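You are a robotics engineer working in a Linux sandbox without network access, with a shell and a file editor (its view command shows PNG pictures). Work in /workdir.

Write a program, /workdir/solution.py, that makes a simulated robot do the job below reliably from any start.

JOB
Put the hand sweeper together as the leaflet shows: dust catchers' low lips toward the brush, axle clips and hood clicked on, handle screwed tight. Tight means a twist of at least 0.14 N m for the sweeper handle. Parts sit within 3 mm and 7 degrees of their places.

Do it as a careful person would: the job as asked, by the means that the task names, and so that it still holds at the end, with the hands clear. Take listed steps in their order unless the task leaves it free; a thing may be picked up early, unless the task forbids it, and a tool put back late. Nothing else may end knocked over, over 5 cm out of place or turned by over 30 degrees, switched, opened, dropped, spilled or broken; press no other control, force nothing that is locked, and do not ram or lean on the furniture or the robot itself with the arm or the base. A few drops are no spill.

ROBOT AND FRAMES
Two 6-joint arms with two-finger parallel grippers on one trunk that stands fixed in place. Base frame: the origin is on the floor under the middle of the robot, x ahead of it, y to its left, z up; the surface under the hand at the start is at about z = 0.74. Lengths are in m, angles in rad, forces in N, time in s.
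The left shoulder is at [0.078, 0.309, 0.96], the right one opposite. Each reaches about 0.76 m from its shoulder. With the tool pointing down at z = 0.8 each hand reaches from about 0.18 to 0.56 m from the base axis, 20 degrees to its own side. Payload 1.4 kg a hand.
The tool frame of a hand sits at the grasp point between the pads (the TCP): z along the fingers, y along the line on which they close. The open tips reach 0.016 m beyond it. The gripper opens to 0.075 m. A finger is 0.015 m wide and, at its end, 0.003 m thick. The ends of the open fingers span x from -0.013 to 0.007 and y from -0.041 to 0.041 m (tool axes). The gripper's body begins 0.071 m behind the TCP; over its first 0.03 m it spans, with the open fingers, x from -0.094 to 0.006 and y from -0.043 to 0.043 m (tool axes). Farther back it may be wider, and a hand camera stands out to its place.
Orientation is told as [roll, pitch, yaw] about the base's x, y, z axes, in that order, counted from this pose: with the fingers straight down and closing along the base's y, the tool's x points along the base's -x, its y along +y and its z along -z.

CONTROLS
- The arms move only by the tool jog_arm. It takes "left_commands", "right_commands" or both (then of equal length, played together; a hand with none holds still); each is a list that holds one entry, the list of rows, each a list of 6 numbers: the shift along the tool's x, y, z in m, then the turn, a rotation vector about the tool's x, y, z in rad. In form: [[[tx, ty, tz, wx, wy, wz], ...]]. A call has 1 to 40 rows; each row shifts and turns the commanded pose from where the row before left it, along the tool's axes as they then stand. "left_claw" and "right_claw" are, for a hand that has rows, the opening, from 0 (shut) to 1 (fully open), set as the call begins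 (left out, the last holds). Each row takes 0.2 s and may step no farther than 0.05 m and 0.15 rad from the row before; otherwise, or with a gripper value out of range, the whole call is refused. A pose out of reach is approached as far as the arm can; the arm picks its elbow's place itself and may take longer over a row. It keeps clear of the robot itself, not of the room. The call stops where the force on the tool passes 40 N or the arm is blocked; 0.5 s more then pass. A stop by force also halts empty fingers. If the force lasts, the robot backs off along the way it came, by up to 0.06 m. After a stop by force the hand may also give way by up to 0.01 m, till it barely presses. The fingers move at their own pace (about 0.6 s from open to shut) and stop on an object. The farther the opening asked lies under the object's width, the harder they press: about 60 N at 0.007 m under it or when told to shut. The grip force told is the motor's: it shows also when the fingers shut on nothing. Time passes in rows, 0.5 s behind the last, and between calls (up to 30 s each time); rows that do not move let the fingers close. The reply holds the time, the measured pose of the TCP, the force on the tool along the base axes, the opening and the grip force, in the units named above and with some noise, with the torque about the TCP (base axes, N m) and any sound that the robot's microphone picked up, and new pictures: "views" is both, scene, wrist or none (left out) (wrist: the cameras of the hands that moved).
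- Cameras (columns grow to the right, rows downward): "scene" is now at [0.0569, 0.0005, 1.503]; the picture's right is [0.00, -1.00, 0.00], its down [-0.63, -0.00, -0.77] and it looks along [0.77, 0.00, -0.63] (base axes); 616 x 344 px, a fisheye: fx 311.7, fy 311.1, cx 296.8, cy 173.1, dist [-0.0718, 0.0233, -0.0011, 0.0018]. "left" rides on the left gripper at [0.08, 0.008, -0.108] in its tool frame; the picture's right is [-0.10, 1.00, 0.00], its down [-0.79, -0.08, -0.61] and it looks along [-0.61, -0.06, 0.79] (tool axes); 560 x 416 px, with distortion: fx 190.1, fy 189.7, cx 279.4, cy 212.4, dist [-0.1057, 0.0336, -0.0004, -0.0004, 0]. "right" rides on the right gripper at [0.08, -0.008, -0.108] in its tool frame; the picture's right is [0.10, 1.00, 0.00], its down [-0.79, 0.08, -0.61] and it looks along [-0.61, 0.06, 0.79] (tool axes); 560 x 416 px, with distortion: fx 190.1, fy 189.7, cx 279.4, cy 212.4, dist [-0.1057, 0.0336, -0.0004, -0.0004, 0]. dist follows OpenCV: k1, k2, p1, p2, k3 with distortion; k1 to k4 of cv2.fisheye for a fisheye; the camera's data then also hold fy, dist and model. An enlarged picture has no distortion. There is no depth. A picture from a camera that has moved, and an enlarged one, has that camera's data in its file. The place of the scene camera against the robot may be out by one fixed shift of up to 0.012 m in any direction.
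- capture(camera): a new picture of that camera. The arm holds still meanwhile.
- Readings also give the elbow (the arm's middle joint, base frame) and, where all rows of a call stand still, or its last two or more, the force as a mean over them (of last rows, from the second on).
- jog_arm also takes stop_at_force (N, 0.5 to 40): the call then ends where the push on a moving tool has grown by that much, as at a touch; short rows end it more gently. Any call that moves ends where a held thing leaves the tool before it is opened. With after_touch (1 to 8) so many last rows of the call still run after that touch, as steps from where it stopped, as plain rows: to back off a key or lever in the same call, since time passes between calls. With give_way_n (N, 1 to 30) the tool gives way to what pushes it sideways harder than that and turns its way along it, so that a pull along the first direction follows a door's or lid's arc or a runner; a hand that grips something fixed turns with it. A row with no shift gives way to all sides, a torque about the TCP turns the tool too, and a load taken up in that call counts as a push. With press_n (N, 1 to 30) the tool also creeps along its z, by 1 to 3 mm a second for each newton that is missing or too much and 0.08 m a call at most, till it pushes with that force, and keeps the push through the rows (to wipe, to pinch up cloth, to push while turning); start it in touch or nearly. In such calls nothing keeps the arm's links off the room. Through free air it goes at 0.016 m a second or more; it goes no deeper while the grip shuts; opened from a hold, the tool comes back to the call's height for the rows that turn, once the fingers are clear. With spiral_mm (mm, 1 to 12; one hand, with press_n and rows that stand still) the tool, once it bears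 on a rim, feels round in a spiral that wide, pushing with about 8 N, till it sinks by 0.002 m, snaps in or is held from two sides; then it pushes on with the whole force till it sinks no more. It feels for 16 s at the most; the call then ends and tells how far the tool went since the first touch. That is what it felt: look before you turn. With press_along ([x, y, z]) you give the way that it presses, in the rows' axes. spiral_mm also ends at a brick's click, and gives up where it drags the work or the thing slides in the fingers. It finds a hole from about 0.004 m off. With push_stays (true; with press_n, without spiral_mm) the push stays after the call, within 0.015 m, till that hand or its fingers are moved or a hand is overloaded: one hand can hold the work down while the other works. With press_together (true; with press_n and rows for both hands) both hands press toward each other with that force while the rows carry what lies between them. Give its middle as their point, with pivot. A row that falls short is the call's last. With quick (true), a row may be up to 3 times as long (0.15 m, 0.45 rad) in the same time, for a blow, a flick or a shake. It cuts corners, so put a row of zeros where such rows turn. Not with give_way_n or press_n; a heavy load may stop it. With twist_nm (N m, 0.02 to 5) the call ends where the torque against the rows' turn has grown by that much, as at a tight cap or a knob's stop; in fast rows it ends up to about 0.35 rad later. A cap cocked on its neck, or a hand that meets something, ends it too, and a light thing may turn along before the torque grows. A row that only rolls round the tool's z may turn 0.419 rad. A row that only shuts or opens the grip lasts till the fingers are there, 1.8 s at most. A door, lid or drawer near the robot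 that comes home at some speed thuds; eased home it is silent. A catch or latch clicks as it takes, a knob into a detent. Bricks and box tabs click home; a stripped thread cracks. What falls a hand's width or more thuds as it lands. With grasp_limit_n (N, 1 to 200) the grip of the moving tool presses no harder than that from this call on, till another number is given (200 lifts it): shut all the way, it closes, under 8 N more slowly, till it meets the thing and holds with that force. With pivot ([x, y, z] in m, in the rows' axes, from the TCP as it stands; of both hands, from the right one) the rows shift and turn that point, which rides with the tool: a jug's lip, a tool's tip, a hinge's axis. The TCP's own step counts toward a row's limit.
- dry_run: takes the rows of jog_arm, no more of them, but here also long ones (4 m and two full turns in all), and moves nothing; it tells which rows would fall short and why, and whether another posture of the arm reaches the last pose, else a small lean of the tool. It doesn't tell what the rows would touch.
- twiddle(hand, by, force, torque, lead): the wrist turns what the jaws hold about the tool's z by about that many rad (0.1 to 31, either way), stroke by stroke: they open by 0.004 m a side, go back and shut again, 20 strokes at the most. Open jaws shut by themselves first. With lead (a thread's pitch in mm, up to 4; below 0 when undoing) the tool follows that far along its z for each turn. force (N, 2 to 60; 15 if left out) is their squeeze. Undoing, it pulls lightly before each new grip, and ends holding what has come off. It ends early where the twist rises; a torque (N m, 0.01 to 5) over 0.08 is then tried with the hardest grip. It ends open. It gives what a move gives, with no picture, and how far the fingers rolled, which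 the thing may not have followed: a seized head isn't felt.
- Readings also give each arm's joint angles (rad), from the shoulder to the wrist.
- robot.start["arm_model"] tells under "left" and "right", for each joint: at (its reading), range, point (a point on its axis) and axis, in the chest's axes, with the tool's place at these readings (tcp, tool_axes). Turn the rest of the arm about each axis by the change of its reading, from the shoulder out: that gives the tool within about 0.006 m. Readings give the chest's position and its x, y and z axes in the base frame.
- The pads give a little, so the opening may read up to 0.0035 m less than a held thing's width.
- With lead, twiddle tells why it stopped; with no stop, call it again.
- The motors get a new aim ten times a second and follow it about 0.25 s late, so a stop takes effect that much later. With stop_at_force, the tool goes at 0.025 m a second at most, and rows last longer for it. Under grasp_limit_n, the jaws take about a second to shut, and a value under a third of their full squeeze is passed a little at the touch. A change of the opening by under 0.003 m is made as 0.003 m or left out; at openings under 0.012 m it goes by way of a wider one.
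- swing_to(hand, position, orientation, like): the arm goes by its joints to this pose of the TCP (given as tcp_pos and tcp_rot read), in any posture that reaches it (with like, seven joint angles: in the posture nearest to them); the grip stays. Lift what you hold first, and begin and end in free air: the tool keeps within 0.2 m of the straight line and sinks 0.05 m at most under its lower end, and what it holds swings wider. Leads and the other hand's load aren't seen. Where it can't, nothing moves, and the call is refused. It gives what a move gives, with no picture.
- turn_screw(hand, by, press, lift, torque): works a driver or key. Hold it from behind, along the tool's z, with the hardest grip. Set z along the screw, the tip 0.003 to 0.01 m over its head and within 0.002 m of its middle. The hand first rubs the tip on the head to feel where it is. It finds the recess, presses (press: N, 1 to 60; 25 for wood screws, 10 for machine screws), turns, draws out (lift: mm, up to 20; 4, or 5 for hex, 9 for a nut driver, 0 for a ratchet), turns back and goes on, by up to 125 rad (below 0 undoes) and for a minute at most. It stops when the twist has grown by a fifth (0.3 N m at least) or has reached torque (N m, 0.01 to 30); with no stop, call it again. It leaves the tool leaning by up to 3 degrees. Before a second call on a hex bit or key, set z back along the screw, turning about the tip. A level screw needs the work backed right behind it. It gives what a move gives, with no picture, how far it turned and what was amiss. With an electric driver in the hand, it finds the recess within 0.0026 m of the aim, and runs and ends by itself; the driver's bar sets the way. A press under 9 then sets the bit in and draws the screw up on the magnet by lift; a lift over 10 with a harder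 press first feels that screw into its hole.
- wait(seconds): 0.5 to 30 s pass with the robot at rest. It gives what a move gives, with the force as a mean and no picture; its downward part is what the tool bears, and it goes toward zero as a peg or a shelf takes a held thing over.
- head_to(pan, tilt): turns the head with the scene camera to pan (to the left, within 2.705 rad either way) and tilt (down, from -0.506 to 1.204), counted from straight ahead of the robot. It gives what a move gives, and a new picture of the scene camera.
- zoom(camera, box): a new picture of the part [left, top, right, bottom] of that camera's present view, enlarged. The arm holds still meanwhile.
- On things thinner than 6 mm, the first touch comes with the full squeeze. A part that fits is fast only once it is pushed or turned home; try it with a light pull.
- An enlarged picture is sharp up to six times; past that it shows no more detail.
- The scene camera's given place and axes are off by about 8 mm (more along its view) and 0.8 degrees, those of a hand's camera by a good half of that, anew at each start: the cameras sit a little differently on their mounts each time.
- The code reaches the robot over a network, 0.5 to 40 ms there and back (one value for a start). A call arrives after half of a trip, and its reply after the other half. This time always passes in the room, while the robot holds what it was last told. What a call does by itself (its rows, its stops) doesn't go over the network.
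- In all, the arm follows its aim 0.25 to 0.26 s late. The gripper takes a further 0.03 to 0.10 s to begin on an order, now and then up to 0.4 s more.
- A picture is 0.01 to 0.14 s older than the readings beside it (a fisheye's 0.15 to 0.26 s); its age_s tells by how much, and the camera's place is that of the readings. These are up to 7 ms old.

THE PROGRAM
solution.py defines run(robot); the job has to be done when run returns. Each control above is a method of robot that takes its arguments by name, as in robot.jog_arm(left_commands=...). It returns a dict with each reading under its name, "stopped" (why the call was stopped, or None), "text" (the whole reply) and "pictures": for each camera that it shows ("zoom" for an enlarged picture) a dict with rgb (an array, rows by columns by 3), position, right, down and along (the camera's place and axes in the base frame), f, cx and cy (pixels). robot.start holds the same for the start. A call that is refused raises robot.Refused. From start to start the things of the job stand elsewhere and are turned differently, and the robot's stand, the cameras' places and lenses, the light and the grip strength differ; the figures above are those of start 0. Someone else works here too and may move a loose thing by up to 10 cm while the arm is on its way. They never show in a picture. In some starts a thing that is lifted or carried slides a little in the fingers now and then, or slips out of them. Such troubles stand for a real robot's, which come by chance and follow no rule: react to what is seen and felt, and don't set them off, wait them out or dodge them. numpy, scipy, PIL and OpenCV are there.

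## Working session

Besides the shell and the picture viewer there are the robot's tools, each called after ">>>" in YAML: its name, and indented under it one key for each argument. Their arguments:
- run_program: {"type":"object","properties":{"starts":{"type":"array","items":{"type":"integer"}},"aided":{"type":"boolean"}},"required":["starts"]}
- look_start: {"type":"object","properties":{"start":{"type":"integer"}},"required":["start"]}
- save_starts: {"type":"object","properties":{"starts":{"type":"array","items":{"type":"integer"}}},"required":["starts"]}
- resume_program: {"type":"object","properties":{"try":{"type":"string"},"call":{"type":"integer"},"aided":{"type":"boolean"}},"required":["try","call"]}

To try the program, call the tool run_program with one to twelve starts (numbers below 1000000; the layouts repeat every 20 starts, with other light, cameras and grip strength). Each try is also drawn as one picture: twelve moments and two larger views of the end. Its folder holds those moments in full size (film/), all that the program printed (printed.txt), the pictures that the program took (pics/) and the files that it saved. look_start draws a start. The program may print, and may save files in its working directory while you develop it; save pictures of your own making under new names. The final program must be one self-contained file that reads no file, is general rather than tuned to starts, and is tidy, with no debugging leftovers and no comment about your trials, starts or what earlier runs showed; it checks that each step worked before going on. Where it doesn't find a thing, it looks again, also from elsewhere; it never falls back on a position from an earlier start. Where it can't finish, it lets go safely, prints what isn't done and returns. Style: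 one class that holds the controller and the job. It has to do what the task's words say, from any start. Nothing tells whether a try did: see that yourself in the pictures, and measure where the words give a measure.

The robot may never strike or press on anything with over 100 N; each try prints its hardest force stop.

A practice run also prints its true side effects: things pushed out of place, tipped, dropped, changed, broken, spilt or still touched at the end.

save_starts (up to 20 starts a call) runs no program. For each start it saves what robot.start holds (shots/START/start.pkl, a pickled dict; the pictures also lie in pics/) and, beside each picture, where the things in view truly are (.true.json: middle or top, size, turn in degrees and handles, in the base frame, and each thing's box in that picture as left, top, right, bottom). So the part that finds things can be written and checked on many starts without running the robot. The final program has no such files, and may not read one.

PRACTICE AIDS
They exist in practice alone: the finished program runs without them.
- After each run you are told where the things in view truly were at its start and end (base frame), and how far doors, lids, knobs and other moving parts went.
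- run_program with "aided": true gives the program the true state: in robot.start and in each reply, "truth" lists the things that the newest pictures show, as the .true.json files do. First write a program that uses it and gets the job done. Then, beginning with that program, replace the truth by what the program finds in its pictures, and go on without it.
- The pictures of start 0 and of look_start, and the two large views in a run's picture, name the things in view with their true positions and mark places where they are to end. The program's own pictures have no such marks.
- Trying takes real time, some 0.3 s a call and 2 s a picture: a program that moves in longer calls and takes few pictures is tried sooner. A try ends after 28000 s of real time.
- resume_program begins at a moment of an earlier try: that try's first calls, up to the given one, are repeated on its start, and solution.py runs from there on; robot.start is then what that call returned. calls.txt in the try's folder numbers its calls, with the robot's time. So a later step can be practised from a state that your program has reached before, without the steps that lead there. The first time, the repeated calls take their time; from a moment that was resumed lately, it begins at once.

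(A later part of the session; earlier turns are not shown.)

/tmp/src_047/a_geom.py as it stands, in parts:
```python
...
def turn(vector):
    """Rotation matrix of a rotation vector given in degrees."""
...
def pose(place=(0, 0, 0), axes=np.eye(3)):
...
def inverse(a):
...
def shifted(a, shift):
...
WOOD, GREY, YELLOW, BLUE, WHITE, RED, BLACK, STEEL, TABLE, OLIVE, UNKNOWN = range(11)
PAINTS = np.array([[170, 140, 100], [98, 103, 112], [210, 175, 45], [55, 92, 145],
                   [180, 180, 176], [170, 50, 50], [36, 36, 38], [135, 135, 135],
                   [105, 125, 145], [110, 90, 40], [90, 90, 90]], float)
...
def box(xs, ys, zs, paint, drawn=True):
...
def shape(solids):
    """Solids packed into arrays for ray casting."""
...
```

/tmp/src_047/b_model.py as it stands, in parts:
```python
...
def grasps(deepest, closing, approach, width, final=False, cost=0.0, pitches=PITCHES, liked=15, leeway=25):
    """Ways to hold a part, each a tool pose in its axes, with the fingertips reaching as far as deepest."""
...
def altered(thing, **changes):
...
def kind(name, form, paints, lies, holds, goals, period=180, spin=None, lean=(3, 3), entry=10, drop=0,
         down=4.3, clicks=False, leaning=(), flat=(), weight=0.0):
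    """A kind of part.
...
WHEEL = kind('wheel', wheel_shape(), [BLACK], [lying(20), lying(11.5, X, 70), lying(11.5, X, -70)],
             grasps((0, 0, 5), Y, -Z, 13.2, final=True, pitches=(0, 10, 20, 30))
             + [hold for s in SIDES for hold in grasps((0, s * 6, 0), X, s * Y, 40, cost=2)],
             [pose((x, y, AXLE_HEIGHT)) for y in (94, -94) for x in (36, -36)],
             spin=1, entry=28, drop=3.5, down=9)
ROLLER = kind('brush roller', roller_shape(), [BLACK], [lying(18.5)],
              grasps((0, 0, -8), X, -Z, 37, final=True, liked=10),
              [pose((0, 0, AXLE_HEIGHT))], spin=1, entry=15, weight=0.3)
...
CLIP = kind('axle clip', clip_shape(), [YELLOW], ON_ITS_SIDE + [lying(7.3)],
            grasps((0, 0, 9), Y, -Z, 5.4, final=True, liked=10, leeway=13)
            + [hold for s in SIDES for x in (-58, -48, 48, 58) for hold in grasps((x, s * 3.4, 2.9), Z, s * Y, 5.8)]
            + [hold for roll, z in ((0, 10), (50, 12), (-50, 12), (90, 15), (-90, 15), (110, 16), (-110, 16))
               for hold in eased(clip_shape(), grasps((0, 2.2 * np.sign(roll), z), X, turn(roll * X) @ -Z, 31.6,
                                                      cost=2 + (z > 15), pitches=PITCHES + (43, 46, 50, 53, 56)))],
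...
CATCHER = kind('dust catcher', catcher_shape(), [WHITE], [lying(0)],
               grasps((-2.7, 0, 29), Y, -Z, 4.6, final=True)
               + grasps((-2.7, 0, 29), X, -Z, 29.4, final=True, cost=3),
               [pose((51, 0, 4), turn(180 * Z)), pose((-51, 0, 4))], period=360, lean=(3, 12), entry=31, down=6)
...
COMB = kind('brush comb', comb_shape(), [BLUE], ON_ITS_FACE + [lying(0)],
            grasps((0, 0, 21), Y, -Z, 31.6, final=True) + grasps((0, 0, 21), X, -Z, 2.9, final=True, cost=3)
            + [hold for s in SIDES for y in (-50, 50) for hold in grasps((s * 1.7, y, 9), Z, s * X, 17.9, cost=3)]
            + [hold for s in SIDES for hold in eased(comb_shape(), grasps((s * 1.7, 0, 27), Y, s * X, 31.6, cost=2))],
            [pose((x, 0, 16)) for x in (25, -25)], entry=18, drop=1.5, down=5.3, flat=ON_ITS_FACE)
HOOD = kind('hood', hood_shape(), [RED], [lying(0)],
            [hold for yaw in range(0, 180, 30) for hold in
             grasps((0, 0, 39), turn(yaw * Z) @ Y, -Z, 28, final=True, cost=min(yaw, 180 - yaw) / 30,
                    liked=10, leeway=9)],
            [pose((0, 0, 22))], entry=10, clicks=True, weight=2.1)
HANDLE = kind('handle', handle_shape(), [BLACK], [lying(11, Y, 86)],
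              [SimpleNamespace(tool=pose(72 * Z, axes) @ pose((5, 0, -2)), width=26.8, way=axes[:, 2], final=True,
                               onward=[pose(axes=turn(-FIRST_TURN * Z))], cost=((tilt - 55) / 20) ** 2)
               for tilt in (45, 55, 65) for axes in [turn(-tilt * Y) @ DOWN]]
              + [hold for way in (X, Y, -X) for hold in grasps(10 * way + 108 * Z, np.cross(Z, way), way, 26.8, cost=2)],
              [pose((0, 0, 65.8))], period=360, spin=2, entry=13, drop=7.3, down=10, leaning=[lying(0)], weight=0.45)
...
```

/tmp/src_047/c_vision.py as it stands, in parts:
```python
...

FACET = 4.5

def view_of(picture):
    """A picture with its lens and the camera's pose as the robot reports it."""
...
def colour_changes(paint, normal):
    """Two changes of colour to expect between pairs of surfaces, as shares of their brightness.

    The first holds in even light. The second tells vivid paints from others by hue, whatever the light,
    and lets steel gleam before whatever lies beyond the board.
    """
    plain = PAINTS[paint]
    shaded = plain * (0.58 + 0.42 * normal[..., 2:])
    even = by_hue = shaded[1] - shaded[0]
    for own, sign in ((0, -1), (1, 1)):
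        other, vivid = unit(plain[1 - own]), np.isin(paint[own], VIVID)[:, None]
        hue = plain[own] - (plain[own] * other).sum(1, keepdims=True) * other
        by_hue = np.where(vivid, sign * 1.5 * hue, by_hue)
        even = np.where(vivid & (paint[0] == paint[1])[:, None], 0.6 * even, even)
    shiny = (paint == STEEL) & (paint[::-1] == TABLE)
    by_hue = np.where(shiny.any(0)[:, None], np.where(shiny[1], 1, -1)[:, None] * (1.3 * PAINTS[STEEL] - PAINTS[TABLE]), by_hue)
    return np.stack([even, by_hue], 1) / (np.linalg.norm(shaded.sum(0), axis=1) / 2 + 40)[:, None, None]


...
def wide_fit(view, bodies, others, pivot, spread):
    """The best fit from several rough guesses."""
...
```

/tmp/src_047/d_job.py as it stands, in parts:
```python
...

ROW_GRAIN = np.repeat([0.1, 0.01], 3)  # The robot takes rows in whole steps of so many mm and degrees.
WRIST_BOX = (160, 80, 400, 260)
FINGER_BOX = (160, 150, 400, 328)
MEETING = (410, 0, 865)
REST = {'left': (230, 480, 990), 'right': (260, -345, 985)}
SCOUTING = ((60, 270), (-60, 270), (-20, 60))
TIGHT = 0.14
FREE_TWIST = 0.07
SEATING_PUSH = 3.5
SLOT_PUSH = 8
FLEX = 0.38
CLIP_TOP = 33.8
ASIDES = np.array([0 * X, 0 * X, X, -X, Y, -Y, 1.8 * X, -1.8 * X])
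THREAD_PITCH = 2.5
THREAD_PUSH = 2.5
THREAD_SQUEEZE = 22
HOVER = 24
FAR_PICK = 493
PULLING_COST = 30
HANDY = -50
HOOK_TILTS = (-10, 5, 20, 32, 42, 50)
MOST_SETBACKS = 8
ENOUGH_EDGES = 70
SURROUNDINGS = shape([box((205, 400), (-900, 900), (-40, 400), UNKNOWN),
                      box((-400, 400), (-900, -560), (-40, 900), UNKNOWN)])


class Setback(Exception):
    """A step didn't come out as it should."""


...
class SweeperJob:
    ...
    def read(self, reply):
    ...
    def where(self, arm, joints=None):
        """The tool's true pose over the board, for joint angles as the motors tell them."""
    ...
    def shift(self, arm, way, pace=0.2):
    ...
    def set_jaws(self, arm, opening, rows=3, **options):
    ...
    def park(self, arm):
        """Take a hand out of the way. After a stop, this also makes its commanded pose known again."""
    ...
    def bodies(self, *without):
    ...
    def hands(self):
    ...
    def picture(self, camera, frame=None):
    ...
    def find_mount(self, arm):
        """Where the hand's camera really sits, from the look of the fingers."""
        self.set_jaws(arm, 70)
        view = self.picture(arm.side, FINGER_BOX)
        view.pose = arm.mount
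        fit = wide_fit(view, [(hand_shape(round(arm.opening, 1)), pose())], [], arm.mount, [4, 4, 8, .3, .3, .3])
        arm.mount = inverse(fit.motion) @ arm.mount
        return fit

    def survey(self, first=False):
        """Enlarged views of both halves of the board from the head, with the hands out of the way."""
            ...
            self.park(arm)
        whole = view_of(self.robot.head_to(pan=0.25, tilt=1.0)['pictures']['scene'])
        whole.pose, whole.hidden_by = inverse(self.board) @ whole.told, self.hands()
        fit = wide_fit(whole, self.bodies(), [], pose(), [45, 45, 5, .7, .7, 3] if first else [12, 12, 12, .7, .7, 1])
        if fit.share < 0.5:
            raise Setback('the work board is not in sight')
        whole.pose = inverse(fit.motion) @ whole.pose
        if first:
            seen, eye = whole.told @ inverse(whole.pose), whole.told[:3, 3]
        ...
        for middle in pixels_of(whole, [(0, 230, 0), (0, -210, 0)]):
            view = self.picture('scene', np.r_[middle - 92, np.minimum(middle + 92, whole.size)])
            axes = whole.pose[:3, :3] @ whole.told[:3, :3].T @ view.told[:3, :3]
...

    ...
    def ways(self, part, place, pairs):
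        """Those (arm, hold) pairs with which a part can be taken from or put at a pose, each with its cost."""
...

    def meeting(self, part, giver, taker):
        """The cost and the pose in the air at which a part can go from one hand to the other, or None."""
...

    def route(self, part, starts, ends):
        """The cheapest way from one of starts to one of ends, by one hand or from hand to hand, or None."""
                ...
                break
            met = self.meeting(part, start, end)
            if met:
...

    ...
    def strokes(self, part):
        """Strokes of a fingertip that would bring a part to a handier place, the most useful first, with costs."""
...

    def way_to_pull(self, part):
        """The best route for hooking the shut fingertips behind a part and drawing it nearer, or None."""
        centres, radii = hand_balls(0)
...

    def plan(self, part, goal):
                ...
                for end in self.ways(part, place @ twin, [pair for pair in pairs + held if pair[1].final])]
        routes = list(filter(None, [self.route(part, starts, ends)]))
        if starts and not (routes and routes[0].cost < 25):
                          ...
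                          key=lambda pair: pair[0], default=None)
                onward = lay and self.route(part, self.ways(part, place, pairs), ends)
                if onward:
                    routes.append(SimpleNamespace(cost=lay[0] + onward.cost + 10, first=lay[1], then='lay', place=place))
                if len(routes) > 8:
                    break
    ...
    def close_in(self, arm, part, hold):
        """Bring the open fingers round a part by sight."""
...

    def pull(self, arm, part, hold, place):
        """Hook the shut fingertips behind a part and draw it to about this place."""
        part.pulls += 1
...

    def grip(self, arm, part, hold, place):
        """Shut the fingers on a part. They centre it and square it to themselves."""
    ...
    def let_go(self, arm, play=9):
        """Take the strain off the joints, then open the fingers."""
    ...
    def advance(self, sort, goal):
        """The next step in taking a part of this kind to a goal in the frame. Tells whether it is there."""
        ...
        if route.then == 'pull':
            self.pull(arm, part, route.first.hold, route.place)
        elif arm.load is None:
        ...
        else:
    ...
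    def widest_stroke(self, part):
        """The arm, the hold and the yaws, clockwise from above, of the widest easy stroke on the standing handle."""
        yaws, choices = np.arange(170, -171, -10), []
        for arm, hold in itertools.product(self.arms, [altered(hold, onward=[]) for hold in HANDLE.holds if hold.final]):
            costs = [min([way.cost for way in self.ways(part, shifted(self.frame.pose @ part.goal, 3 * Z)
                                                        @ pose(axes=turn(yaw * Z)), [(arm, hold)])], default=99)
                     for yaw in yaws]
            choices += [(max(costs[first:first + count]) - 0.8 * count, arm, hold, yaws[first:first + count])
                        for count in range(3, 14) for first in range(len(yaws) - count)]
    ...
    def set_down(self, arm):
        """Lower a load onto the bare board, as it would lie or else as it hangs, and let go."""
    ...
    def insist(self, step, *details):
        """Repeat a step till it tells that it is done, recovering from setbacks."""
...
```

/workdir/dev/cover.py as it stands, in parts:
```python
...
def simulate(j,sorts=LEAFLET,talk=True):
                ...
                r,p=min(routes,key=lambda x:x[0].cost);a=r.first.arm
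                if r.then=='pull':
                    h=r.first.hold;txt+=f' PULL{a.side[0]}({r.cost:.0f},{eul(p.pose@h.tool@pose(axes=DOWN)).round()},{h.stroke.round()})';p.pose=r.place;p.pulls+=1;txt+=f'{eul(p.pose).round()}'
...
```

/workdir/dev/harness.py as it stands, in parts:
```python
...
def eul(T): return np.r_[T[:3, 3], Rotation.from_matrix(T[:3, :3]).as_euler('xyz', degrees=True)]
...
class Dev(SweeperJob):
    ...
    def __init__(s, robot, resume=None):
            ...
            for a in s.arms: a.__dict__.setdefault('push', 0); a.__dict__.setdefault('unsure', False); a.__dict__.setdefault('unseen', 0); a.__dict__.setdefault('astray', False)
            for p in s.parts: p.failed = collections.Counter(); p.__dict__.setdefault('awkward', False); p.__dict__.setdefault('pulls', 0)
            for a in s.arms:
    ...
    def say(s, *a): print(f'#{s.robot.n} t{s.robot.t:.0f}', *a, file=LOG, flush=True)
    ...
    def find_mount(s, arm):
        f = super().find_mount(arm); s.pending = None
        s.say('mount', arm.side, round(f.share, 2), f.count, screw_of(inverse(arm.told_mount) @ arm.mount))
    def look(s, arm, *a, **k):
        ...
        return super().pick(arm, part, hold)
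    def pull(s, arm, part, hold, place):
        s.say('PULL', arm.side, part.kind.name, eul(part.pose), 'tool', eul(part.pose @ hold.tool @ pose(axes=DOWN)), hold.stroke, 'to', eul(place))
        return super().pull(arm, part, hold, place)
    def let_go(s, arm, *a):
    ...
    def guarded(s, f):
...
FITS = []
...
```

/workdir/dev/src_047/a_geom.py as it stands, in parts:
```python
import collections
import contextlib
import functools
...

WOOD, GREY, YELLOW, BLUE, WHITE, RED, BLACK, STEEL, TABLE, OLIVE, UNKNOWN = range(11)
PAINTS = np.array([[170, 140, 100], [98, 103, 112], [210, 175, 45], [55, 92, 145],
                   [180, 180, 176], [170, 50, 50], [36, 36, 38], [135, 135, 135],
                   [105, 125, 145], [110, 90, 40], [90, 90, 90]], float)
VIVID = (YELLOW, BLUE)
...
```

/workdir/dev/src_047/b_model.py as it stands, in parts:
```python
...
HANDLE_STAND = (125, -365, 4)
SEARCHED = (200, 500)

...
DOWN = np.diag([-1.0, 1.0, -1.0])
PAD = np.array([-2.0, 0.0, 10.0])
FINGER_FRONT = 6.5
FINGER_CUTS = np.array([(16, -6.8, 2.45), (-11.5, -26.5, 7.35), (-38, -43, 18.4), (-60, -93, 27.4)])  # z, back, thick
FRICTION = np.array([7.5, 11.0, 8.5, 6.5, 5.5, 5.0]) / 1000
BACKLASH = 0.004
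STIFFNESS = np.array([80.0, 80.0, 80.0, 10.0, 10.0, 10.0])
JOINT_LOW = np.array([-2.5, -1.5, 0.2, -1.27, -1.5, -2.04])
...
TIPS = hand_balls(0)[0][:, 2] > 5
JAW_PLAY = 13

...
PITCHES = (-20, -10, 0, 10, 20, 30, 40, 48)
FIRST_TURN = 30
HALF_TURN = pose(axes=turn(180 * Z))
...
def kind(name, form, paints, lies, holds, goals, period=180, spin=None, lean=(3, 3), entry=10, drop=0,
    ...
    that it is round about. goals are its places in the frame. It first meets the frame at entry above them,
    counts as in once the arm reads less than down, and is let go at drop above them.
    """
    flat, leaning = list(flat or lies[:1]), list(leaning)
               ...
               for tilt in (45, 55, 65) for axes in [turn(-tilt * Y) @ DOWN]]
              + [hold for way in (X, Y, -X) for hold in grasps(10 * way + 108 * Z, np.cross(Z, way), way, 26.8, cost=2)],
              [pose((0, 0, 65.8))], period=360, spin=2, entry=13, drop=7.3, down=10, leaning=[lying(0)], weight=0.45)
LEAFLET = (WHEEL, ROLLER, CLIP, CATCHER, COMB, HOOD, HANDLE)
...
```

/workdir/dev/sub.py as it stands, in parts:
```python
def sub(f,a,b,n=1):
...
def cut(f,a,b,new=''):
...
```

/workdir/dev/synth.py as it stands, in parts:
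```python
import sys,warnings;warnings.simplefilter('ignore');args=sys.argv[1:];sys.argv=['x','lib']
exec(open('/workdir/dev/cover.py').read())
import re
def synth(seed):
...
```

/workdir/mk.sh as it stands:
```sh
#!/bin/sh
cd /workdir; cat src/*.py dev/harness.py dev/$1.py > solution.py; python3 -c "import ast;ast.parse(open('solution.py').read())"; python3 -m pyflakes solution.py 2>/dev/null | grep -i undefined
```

```bash
cd /workdir; cat > /tmp/e1.py <<'E'
exec(open('/workdir/dev/sub.py').read())
import re
sub('a','import collections\n','''"""Puts a hand sweeper together from its kit with two camera-guided arms.

The kit and the hands are modelled as convex solids whose edges are fitted to the cameras' pictures. That tells
where the parts lie, how the hands hold them, and where the hands truly are. Lengths are in mm, joint angles in
rad, all other angles in degrees, and poses are 4 x 4 matrices.
"""
import collections
''')
sub('a','STEEL, TABLE, OLIVE, UNKNOWN = range(11)','STEEL, TABLE, UNKNOWN = range(10)')
sub('a','[105, 125, 145], [110, 90, 40], [90, 90, 90]]','[105, 125, 145], [90, 90, 90]]')
sub('b','''              + [hold for way in (X, Y, -X) for hold in grasps(10 * way + 108 * Z, np.cross(Z, way), way, 26.8, cost=2)],''',
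'''              + [hold for way in (X, Y, -X)
                 for hold in grasps(10 * way + 108 * Z, np.cross(Z, way), way, 26.8, cost=2)],''')
sub('b','SEARCHED = (200, 500)','SEARCHED = (200, 500)  # Loose parts are looked for this far from the middle of the board.')
sub('b','PAD = np.array([-2.0, 0.0, 10.0])','PAD = np.array([-2.0, 0.0, 10.0])  # The middle of the pads, in the tool\'s axes.')
sub('b','FRICTION = np.array([7.5, 11.0, 8.5, 6.5, 5.5, 5.0]) / 1000','FRICTION = np.array([7.5, 11.0, 8.5, 6.5, 5.5, 5.0]) / 1000  # How far each joint trails its aim.')
sub('b','STIFFNESS = np.array([80.0, 80.0, 80.0, 10.0, 10.0, 10.0])','STIFFNESS = np.array([80.0, 80.0, 80.0, 10.0, 10.0, 10.0])  # N m per rad')
sub('b','JAW_PLAY = 13','JAW_PLAY = 13  # The fingers open this much wider than a part.')
sub('b','FIRST_TURN = 30','FIRST_TURN = 30  # The handle is turned this far into its thread before it is let go.')
sub('b','''    counts as in once the arm reads less than down, and is let go at drop above them.
''','''    counts as in once the arm reads less than down, and is let go at drop above them. Only final holds can put it
    there. It may tilt by lean from lies, also stand as in leaning, and be laid down as in flat.
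''')
sub('c','FACET = 4.5','FACET = 4.5  # How far the outline of a faceted rod may lie from where a ray meets it.')
sub('c','''    by_hue = np.where(shiny.any(0)[:, None], np.where(shiny[1], 1, -1)[:, None] * (1.3 * PAINTS[STEEL] - PAINTS[TABLE]), by_hue)
''','''    gleam = np.where(shiny[1], 1, -1)[:, None] * (1.3 * PAINTS[STEEL] - PAINTS[TABLE])
    by_hue = np.where(shiny.any(0)[:, None], gleam, by_hue)
''')
s=open('/workdir/src/c_vision.py').read()
s=re.sub(r'(?<!this )\bkind\b','sort',s);open('/workdir/src/c_vision.py','w').write(s)
cut('d','ROW_GRAIN','class Setback','''ROW_GRAIN = np.repeat([0.1, 0.01], 3)  # The robot takes rows in whole steps of so many mm and degrees.
WRIST_BOX = (160, 80, 400, 260)  # What lies round the fingertips in a hand camera's picture.
FINGER_BOX = (160, 150, 400, 328)
HEAD_TURNS = ((0.25, 1.0), (0.0, 0.9), (0.5, 0.9), (-0.25, 1.0))
SCOUTING = ((60, 270), (-60, 270), (-20, 60))
ENOUGH_EDGES = 70
REST = {'left': (230, 480, 990), 'right': (260, -345, 985)}  # In the base frame, as is the meeting point.
MEETING = (410, 0, 865)
SURROUNDINGS = shape([box((205, 400), (-900, 900), (-40, 400), UNKNOWN),
                      box((-400, 400), (-900, -560), (-40, 900), UNKNOWN)])
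HOVER = 24
FAR_PICK = 493  # A part that the arm has to stretch farther for is better dragged nearer first.
HANDY = -50  # The x on the board that the hands reach best.
HOOK_TILTS = (-10, 5, 20, 32, 42, 50)
DRAGGING_COST = 30
SEATING_PUSH = 3.5  # N
SLOT_PUSH = 8  # N
FLEX = 0.38  # mm per N that the hand bends unknown to the motors.
CLIP_TOP = 33.8
ASIDES = np.array([0 * X, 0 * X, X, -X, Y, -Y, 1.8 * X, -1.8 * X])  # Where to aim anew with a part that catches.
THREAD_PITCH = 2.5
THREAD_PUSH = 2.5  # N
THREAD_SQUEEZE = 22  # N
FREE_TWIST = 0.07  # N m that the wrist's friction adds to its reading.
TIGHT = 0.14  # N m
MOST_SETBACKS = 8


''')
s=open('/workdir/src/d_job.py').read()
s=s.replace('PULLING_COST','DRAGGING_COST').replace('way_to_pull','way_to_drag').replace("'pull'","'drag'").replace('pulls','drags').replace('def pull(','def drag(').replace('self.pull(','self.drag(')
open('/workdir/src/d_job.py','w').write(s)
sub('d','hooking the shut fingertips behind a part and drawing it nearer, or None','dragging a part to a handier place with the shut fingertips, or None')
sub('d','"""Hook the shut fingertips behind a part and draw it to about this place."""','"""Set the shut fingertips beside a part and drag it to about this place."""')
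sub('d','''                    routes.append(SimpleNamespace(cost=lay[0] + onward.cost + 10, first=lay[1], then='lay', place=place))''',
'''                    routes.append(SimpleNamespace(cost=lay[0] + onward.cost + 10, first=lay[1], then='lay',
                                                  place=place))''')
sub('d','''        yaws, choices = np.arange(170, -171, -10), []
        for arm, hold in itertools.product(self.arms, [altered(hold, onward=[]) for hold in HANDLE.holds if hold.final]):
            costs = [min([way.cost for way in self.ways(part, shifted(self.frame.pose @ part.goal, 3 * Z)
                                                        @ pose(axes=turn(yaw * Z)), [(arm, hold)])], default=99)
                     for yaw in yaws]
''','''        yaws, choices = np.arange(170, -171, -10), []
        places = [shifted(self.frame.pose @ part.goal, 3 * Z) @ pose(axes=turn(yaw * Z)) for yaw in yaws]
        finals = [altered(hold, onward=[]) for hold in HANDLE.holds if hold.final]
        for arm, hold in itertools.product(self.arms, finals):
            costs = [min([way.cost for way in self.ways(part, place, [(arm, hold)])], default=99) for place in places]
''')
sub('d','def meeting(self, part, giver, taker)','def meeting(self, giver, taker)')
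sub('d','self.meeting(part, start, end)','self.meeting(start, end)')
sub('d','def route(self, part, starts, ends)','def route(self, starts, ends)')
sub('d','self.route(part, starts, ends)','self.route(starts, ends)')
sub('d','self.route(part, self.ways','self.route(self.ways')
sub('d','''        arm.mount = inverse(fit.motion) @ arm.mount
        return fit
''','''        if fit.share < 0.5:
            raise Setback(f'the {arm.side} camera does not see its fingers')
        arm.mount = inverse(fit.motion) @ arm.mount
''')
sub('d','''        whole = view_of(self.robot.head_to(pan=0.25, tilt=1.0)['pictures']['scene'])
        whole.pose, whole.hidden_by = inverse(self.board) @ whole.told, self.hands()
        fit = wide_fit(whole, self.bodies(), [], pose(), [45, 45, 5, .7, .7, 3] if first else [12, 12, 12, .7, .7, 1])
        if fit.share < 0.5:
            raise Setback('the work board is not in sight')
''','''        spread = [45, 45, 5, .7, .7, 3] if first else [12, 12, 12, .7, .7, 1]
        for pan, tilt in HEAD_TURNS:
            whole = view_of(self.robot.head_to(pan=pan, tilt=tilt)['pictures']['scene'])
            whole.pose, whole.hidden_by = inverse(self.board) @ whole.told, self.hands()
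            fit = wide_fit(whole, self.bodies(), [], pose(), spread)
            if fit.share > 0.5:
                break
        else:
            raise Setback('the work board is not in sight')
''')
sub('d',"np.r_[middle - 92, np.minimum(middle + 92, whole.size)]","np.clip([middle - 92, middle + 92], 0, whole.size).ravel()")
# harness
sub('h',"""        f = super().find_mount(arm); s.pending = None
        s.say('mount', arm.side, round(f.share, 2), f.count,""","""        super().find_mount(arm); s.pending = None
        s.say('mount', arm.side, FITS[-1],""")
sub('h',"def pull(s,","def drag(s,");sub('h',"super().pull(","super().drag(");sub('h',"setdefault('pulls', 0)","setdefault('drags', 0)")
sub('dev/cover.py',"r.then=='pull'","r.then=='drag'");sub('dev/cover.py',"p.pulls","p.drags")
E
python3 /tmp/e1.py; grep -n "sort" src/c_vision.py | head -40; awk 'length>120{print FILENAME": "FNR": "length}' src/*.py; cat /tmp/s1.txt /tmp/s2.txt | grep -c OK; grep -h BAD /tmp/s1.txt /tmp/s2.txt; cat dev/why.py
```

```text
119:    best = np.argsort(-strength, axis=1)[:, :6]
160:        order, found = np.argsort(0.002 * (trials ** 2).sum(1) - score), []
261:def sightings(view, sort, bodies, step=3):
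264:    explained = cv2.dilate(np.isin(paints.expected, sort.paints).astype(np.uint8), np.ones((3, 3))) > 0
266:    mask = np.isin(paints.seen, sort.paints) & open_ & (np.abs(paints.places[..., :2]) < SEARCHED).all(2)
272:    for blob in np.argsort(-sizes)[:4]:
279:        for lie in sort.lies + sort.leaning:
280:            for yaw in range(0, sort.period, 6):
282:                image, corner = silhouette(view, sort.form, place, step)
293:    return [place for _, cover, place in sorted(found, key=lambda item: -item[0]) if cover > 0.15]
313:def fit_part(view, sort, place, bodies, shift, tilt):
316:    if sort.spin is not None:
317:        spread[3 + sort.spin] = 0.01
318:    return weighed(wide_fit(view, [(sort.form, place)], bodies, place, spread), place)
321:def laid_flat(eye, sort, place):
323:    place = upright(sort, place)
324:    lie = max(sort.lies, key=lambda lie: lie[2, :3] @ place[2, :3])
326:    middle = carry(place, sort.form.middle)
328:    height = carry(lie, sort.form.middle)[2] + TABLE_TOP * (np.abs(middle[:2]) > BOARD_HALF).any()
329:    return shifted(lie, eye + (middle - eye) * (height - eye[2]) / (middle[2] - eye[2]) - carry(lie, sort.form.middle))
332:def fit_loose(view, sort, place, bodies, spread):
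334:    fits, tried = [fit_part(view, sort, place, bodies, spread, (*sort.lean, spread))], []
335:    for flat in (laid_flat(view.pose[:3, 3], sort, guess) for guess in (fits[0].pose, place)):
338:            fit = wide_fit(view, [(sort.form, flat)], bodies, pose(flat[:3, 3]), [spread, spread, .4, .7, .7, spread])
339:            dots = carry(fit.motion @ flat, sort.form.dots)
344:def spot(view, sort, bodies):
347:    for place in sightings(view, sort, bodies)[:60]:
350:            fits.append(fit_loose(view, sort, rested(view, sort.form, place, bodies), bodies, 3.5))
351:    for fit in sorted(fits, key=lambda fit: -fit.worth)[:2]:
352:        fits.append(fit_loose(view, sort, fit.pose, bodies, 3))
56
9 (522, 148) BAD clip r5.8(10)>l5.4 | clip NONE | catc l4.6(2) | catc l4.6(0) | hood PULLl(44,) l28(24) [[92, -248, -6], [154, -74, -78], [-114, 195, -172], [-50, 275, 0], [107, 352, -17]] 13s
56 (522, 148) BAD clip PULLr(37,) r31.6(13)>l5.4 | clip PULLr(53,) NONE | catc l4.6(2) | catc l4.6(0) | hood l28(11) [[153, -239, -54], [155, -137, 176], [-142, 296, -167], [-35, 211, 5], [94, 284, 18]] 13s
def why(j,part,place,pairs,top=8):
    rows=[];bodies=j.bodies(part)+[(SURROUNDINGS,pose())]
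    for arm,hold in pairs:
        tool=place@hold.tool
        strain=max(j.strain(arm,shifted(tool,up*Z)) for up in (0,30))
        down=(place[:3,:3]@hold.way)[2]
        if down>-0.3:continue
        c,r=hand_balls(round(hold.width+JAW_PLAY))
        room=clearance(bodies,carry(tool,c[~TIPS]),r[~TIPS],8);tips=clearance(bodies,carry(tool,c[TIPS])+3*Z,r[TIPS],8)
        q,st=joints_of(arm.side,j.board@tool)
        rows.append((max(strain-5,0)+max(1.5-room,0)+max(1.8-tips,0),arm.side[0],[i for i,h in enumerate(part.kind.holds) if h is hold],hold.width,'strain',round(strain,1),'room',round(room,1),'tips',round(tips,1),'st',round(st),q.round(1)))
    for r in sorted(rows,key=lambda r:r[0])[:top]:print('  ',*r[1:])
```

```bash
cd /workdir; cat > dev/t4.py <<'E'

# drop injection: each kind is dropped once, right after its first lift
class Drop(Dev):
    dropped = ()
    def pick(s, arm, part, hold):
        if part.kind.name in s.dropped: return super().pick(arm, part, hold)
        s.say('PICK (to drop)', arm.side, part.kind.name)
        s.close_in(arm, part, hold); s.grip(arm, part, hold, part.pose); s.dropped += (part.kind.name,)
        s.shift(arm, 30 * Z)
        s.set_jaws(arm, hold.width + 3.5, 2); s.set_jaws(arm, 0)
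        s.say('DROPPED', part.kind.name, 'opening', round(arm.opening, 1))
        raise Setback('dropped')
    def tell(s, name):
        r = s.robot.capture(camera='scene')
        s.say('TRUTH', [(np.round(np.array(t['centre']) * 1000 - s.board[:3, 3]).tolist(), t['yaw'], t['tilt']) for t in r.get('truth', {}).get('things', []) if name.split()[-1] in t['name']] if isinstance(r.get('truth'), dict) else [(np.round(np.array(t['centre']) * 1000 - s.board[:3, 3]).tolist(), t['yaw'], t['tilt']) for t in r.get('truth', []) if name.split()[-1] in t['name']])
    def search(s):
        lost = [p.kind.name for p in s.parts if p.pose is None]
        try: super().search()
        finally:
            for name in set(lost): s.tell(name)
def run(robot):
    j = Drop(robot); out = []
    def f():
        j.insist(j.get_ready)
        for sort, goals in ((WHEEL, WHEEL.goals[:1]), (ROLLER, ROLLER.goals), (CATCHER, CATCHER.goals[:1]), (COMB, COMB.goals[:1]), (HOOD, HOOD.goals), (HANDLE, HANDLE.goals)):
            j.setbacks = 2
            try:
                before = [p for p in j.parts if p.kind is sort]
                if sort in (WHEEL, CATCHER, COMB):  # the dropped one is the one to fit
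                    j.advance_all = j.advance
                j.insist(j.step, sort, goals[0]); out.append(sort.name + ' ok')
            except (GiveUp, Setback) as e:
                out.append(sort.name + ' FAILED'); j.say('FAILED', sort.name)
                for p in j.parts:
                    if p.pose is None: p.pose = pose((2000, 2000, 0)); p.goal = pose()
                for a in j.arms:
                    if a.load:
                        try: j.set_down(a)
                        except Setback: j.let_go(a, 20)
                    j.park(a)
                if sort is HOOD: break
    def step(sort, goal):
        if not hasattr(j, 'one') or j.parts[j.one].kind is not sort:
            j.one = next(i for i, p in enumerate(j.parts) if p.kind is sort and (p.pose is None or p.pose[0, 3] > -100 or sort is not CATCHER))
        part = j.parts[j.one]; hidden = [p for p in j.parts if p.kind is sort and p is not part]
        plan = type(j).plan
        j.__class__.only = id(part)
        return j.advance(sort, goal)
    _plan = Drop.plan
    Drop.plan = lambda s, part, goal: _plan(s, part, goal) if id(part) == Drop.only else None
    Drop.step = lambda s, sort, goal: step(sort, goal)
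    j.guarded(f); print(out)
E
sleep 400; cat /tmp/s1.txt /tmp/s2.txt | grep -c OK; grep -h BAD /tmp/s1.txt /tmp/s2.txt;  pgrep -f synth.py
```

```text
78
9 (522, 148) BAD clip r5.8(10)>l5.4 | clip NONE | catc l4.6(2) | catc l4.6(0) | hood PULLl(44,) l28(24) [[92, -248, -6], [154, -74, -78], [-114, 195, -172], [-50, 275, 0], [107, 352, -17]] 13s
56 (522, 148) BAD clip PULLr(37,) r31.6(13)>l5.4 | clip PULLr(53,) NONE | catc l4.6(2) | catc l4.6(0) | hood l28(11) [[153, -239, -54], [155, -137, 176], [-142, 296, -167], [-35, 211, 5], [94, 284, 18]] 13s
```

```bash
cd /workdir; cat > /tmp/b.py <<'E'
import sys;sys.argv=['x','lib'];exec(open('/workdir/dev/synth.py').read())
for seed in (9,56):
    j,pos,P=synth(seed);ok,txt=simulate(j,[CLIP],talk=True);print(txt)
    j,pos,P=synth(seed)
    for p in P[CLIP.name]:p.awkward=True
    ok,txt=simulate(j,[CLIP],talk=False);print('awkward',txt)
j,pos,P=synth(9);p=P[CLIP.name][1]
for c,t,w,l,pl in j.strokes(p):print(round(c,1),t.round(),w,l,eul(pl).round())
E
python3 /tmp/b.py
```

```text
   no route axle clip [154.22 -73.58   5.2  -96.5    0.   -78.27]
   l [241] 31.6 strain 9.4 room -6.6 tips 7.3 st 539 [-0.4  1.4  0.2  0.9  0.4  0.5]
   l [243] 31.6 strain 10.4 room -7.6 tips 7.1 st 546 [-0.4  1.4  0.2  0.9  0.4  0.5]
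   l [244] 31.6 strain 8.5 room -9.6 tips 7.5 st 532 [-0.4  1.4  0.2  0.8  0.4  0.5]
clip r5.8(10)>l5.4 | clip NONE
awkward clip r5.8(10)>l5.4 | clip NONE
   no route axle clip [ 133.21 -133.42    5.2    96.5     0.    163.  ]
   l [135] 5.8 strain 0 room -6.2 tips -2.5 st 423 [-0.5  1.   1.2  0.1  0.   0.2]
   l [133] 5.8 strain 3.4 room -6.3 tips -2.4 st 492 [-0.4  1.2  0.6  0.8 -0.   0.2]
   l [117] 5.8 strain 4.7 room -6.4 tips -2.5 st 502 [-0.4  1.3  0.5  0.9 -0.   0.2]
clip PULLr(37,[ 171. -223.   17.   46.  -23.  -75.],[-56. -33.   0.])[ 102. -270.    5.  -96.    0.  -49.] r31.6(13)>l5.4 | clip PULLr(53,[ 122. -152.   17.   46.  -23.  -41.],[-29.  16.   0.])[ 133. -133.    5.   97.    0.  163.] NONE
awkward clip PULLr(37,[ 171. -223.   17.   46.  -23.  -75.],[-56. -33.   0.])[ 102. -270.    5.  -96.    0.  -49.] r31.6(13)>l5.4 | clip PULLl(47,[ 166.  -96.   18.   38.  -20. -115.],[-37. -64.   0.])[ 124. -189.    5.   97.    0.  172.] r5.8(13)>l5.4
17.7 [180. -76.   5.] [-1.  0.  0.] 35 [120. -70.   5. -96.   0. -86.]
17.8 [181. -84.  -0.] [-0.87  0.5   0.  ] 40 [121. -51.   5. -96.   0. -83.]
17.9 [182. -84.   5.] [-0.5   0.87  0.  ] 60 [122. -33.   5. -96.   0. -56.]
17.9 [149. -18.   4.] [-0.87  0.5   0.  ] 60 [123. -37.   5. -96.   0. -56.]
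18.1 [177. -61.   5.] [-0.87 -0.5   0.  ] 35 [125. -93.   5. -96.   0. -74.]
18.1 [149. -18.   4.] [-1.  0.  0.] 60 [126. -61.   5. -96.   0. -43.]
18.7 [ 171. -127.    4.] [-0.87 -0.5   0.  ] 60 [ 134. -102.    5.  -96.    0. -111.]
18.7 [166. -55.   6.] [-0.5  -0.87  0.  ] 50 [ 135. -119.    5.  -96.    0.  -62.]
```

```bash
cd /workdir; cat > /tmp/b.py <<'E'
import sys;sys.argv=['x','lib'];exec(open('/workdir/dev/synth.py').read())
HOOK_TILTS=(-10, 5, 20, 32, 42, 50,58,66)
for seed in (9,56):
    j,pos,P=synth(seed);t=time.time();ok,txt=simulate(j,[CLIP],talk=False);print(txt,time.time()-t)
E
python3 /tmp/b.py
```

```text
clip r5.8(10)>l5.4 | clip NONE 11.730064630508423
clip PULLr(36,[ 172. -222.   16.   54.  -25.  -79.],[-59. -34.   0.])[ 102. -270.    5.  -96.    0.  -49.] r31.6(13)>l5.4 | clip PULLr(45,[ 163. -107.   16.  -54.  -25.  126.],[-36. -61.   0.])[ 124. -189.    5.   97.    0.  172.] r5.8(13)>l5.4 12.207208633422852
```

```bash
cd /workdir; sed -i 's/HOOK_TILTS = (-10, 5, 20, 32, 42, 50)/HOOK_TILTS = (-10, 5, 20, 32, 42, 50, 58)/' src/d_job.py; ./mk.sh t4; python3 -c "
import os;os.chdir('/tmp');exec(open('/workdir/solution.py').read());print('ok')"
```

```text
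ok
```

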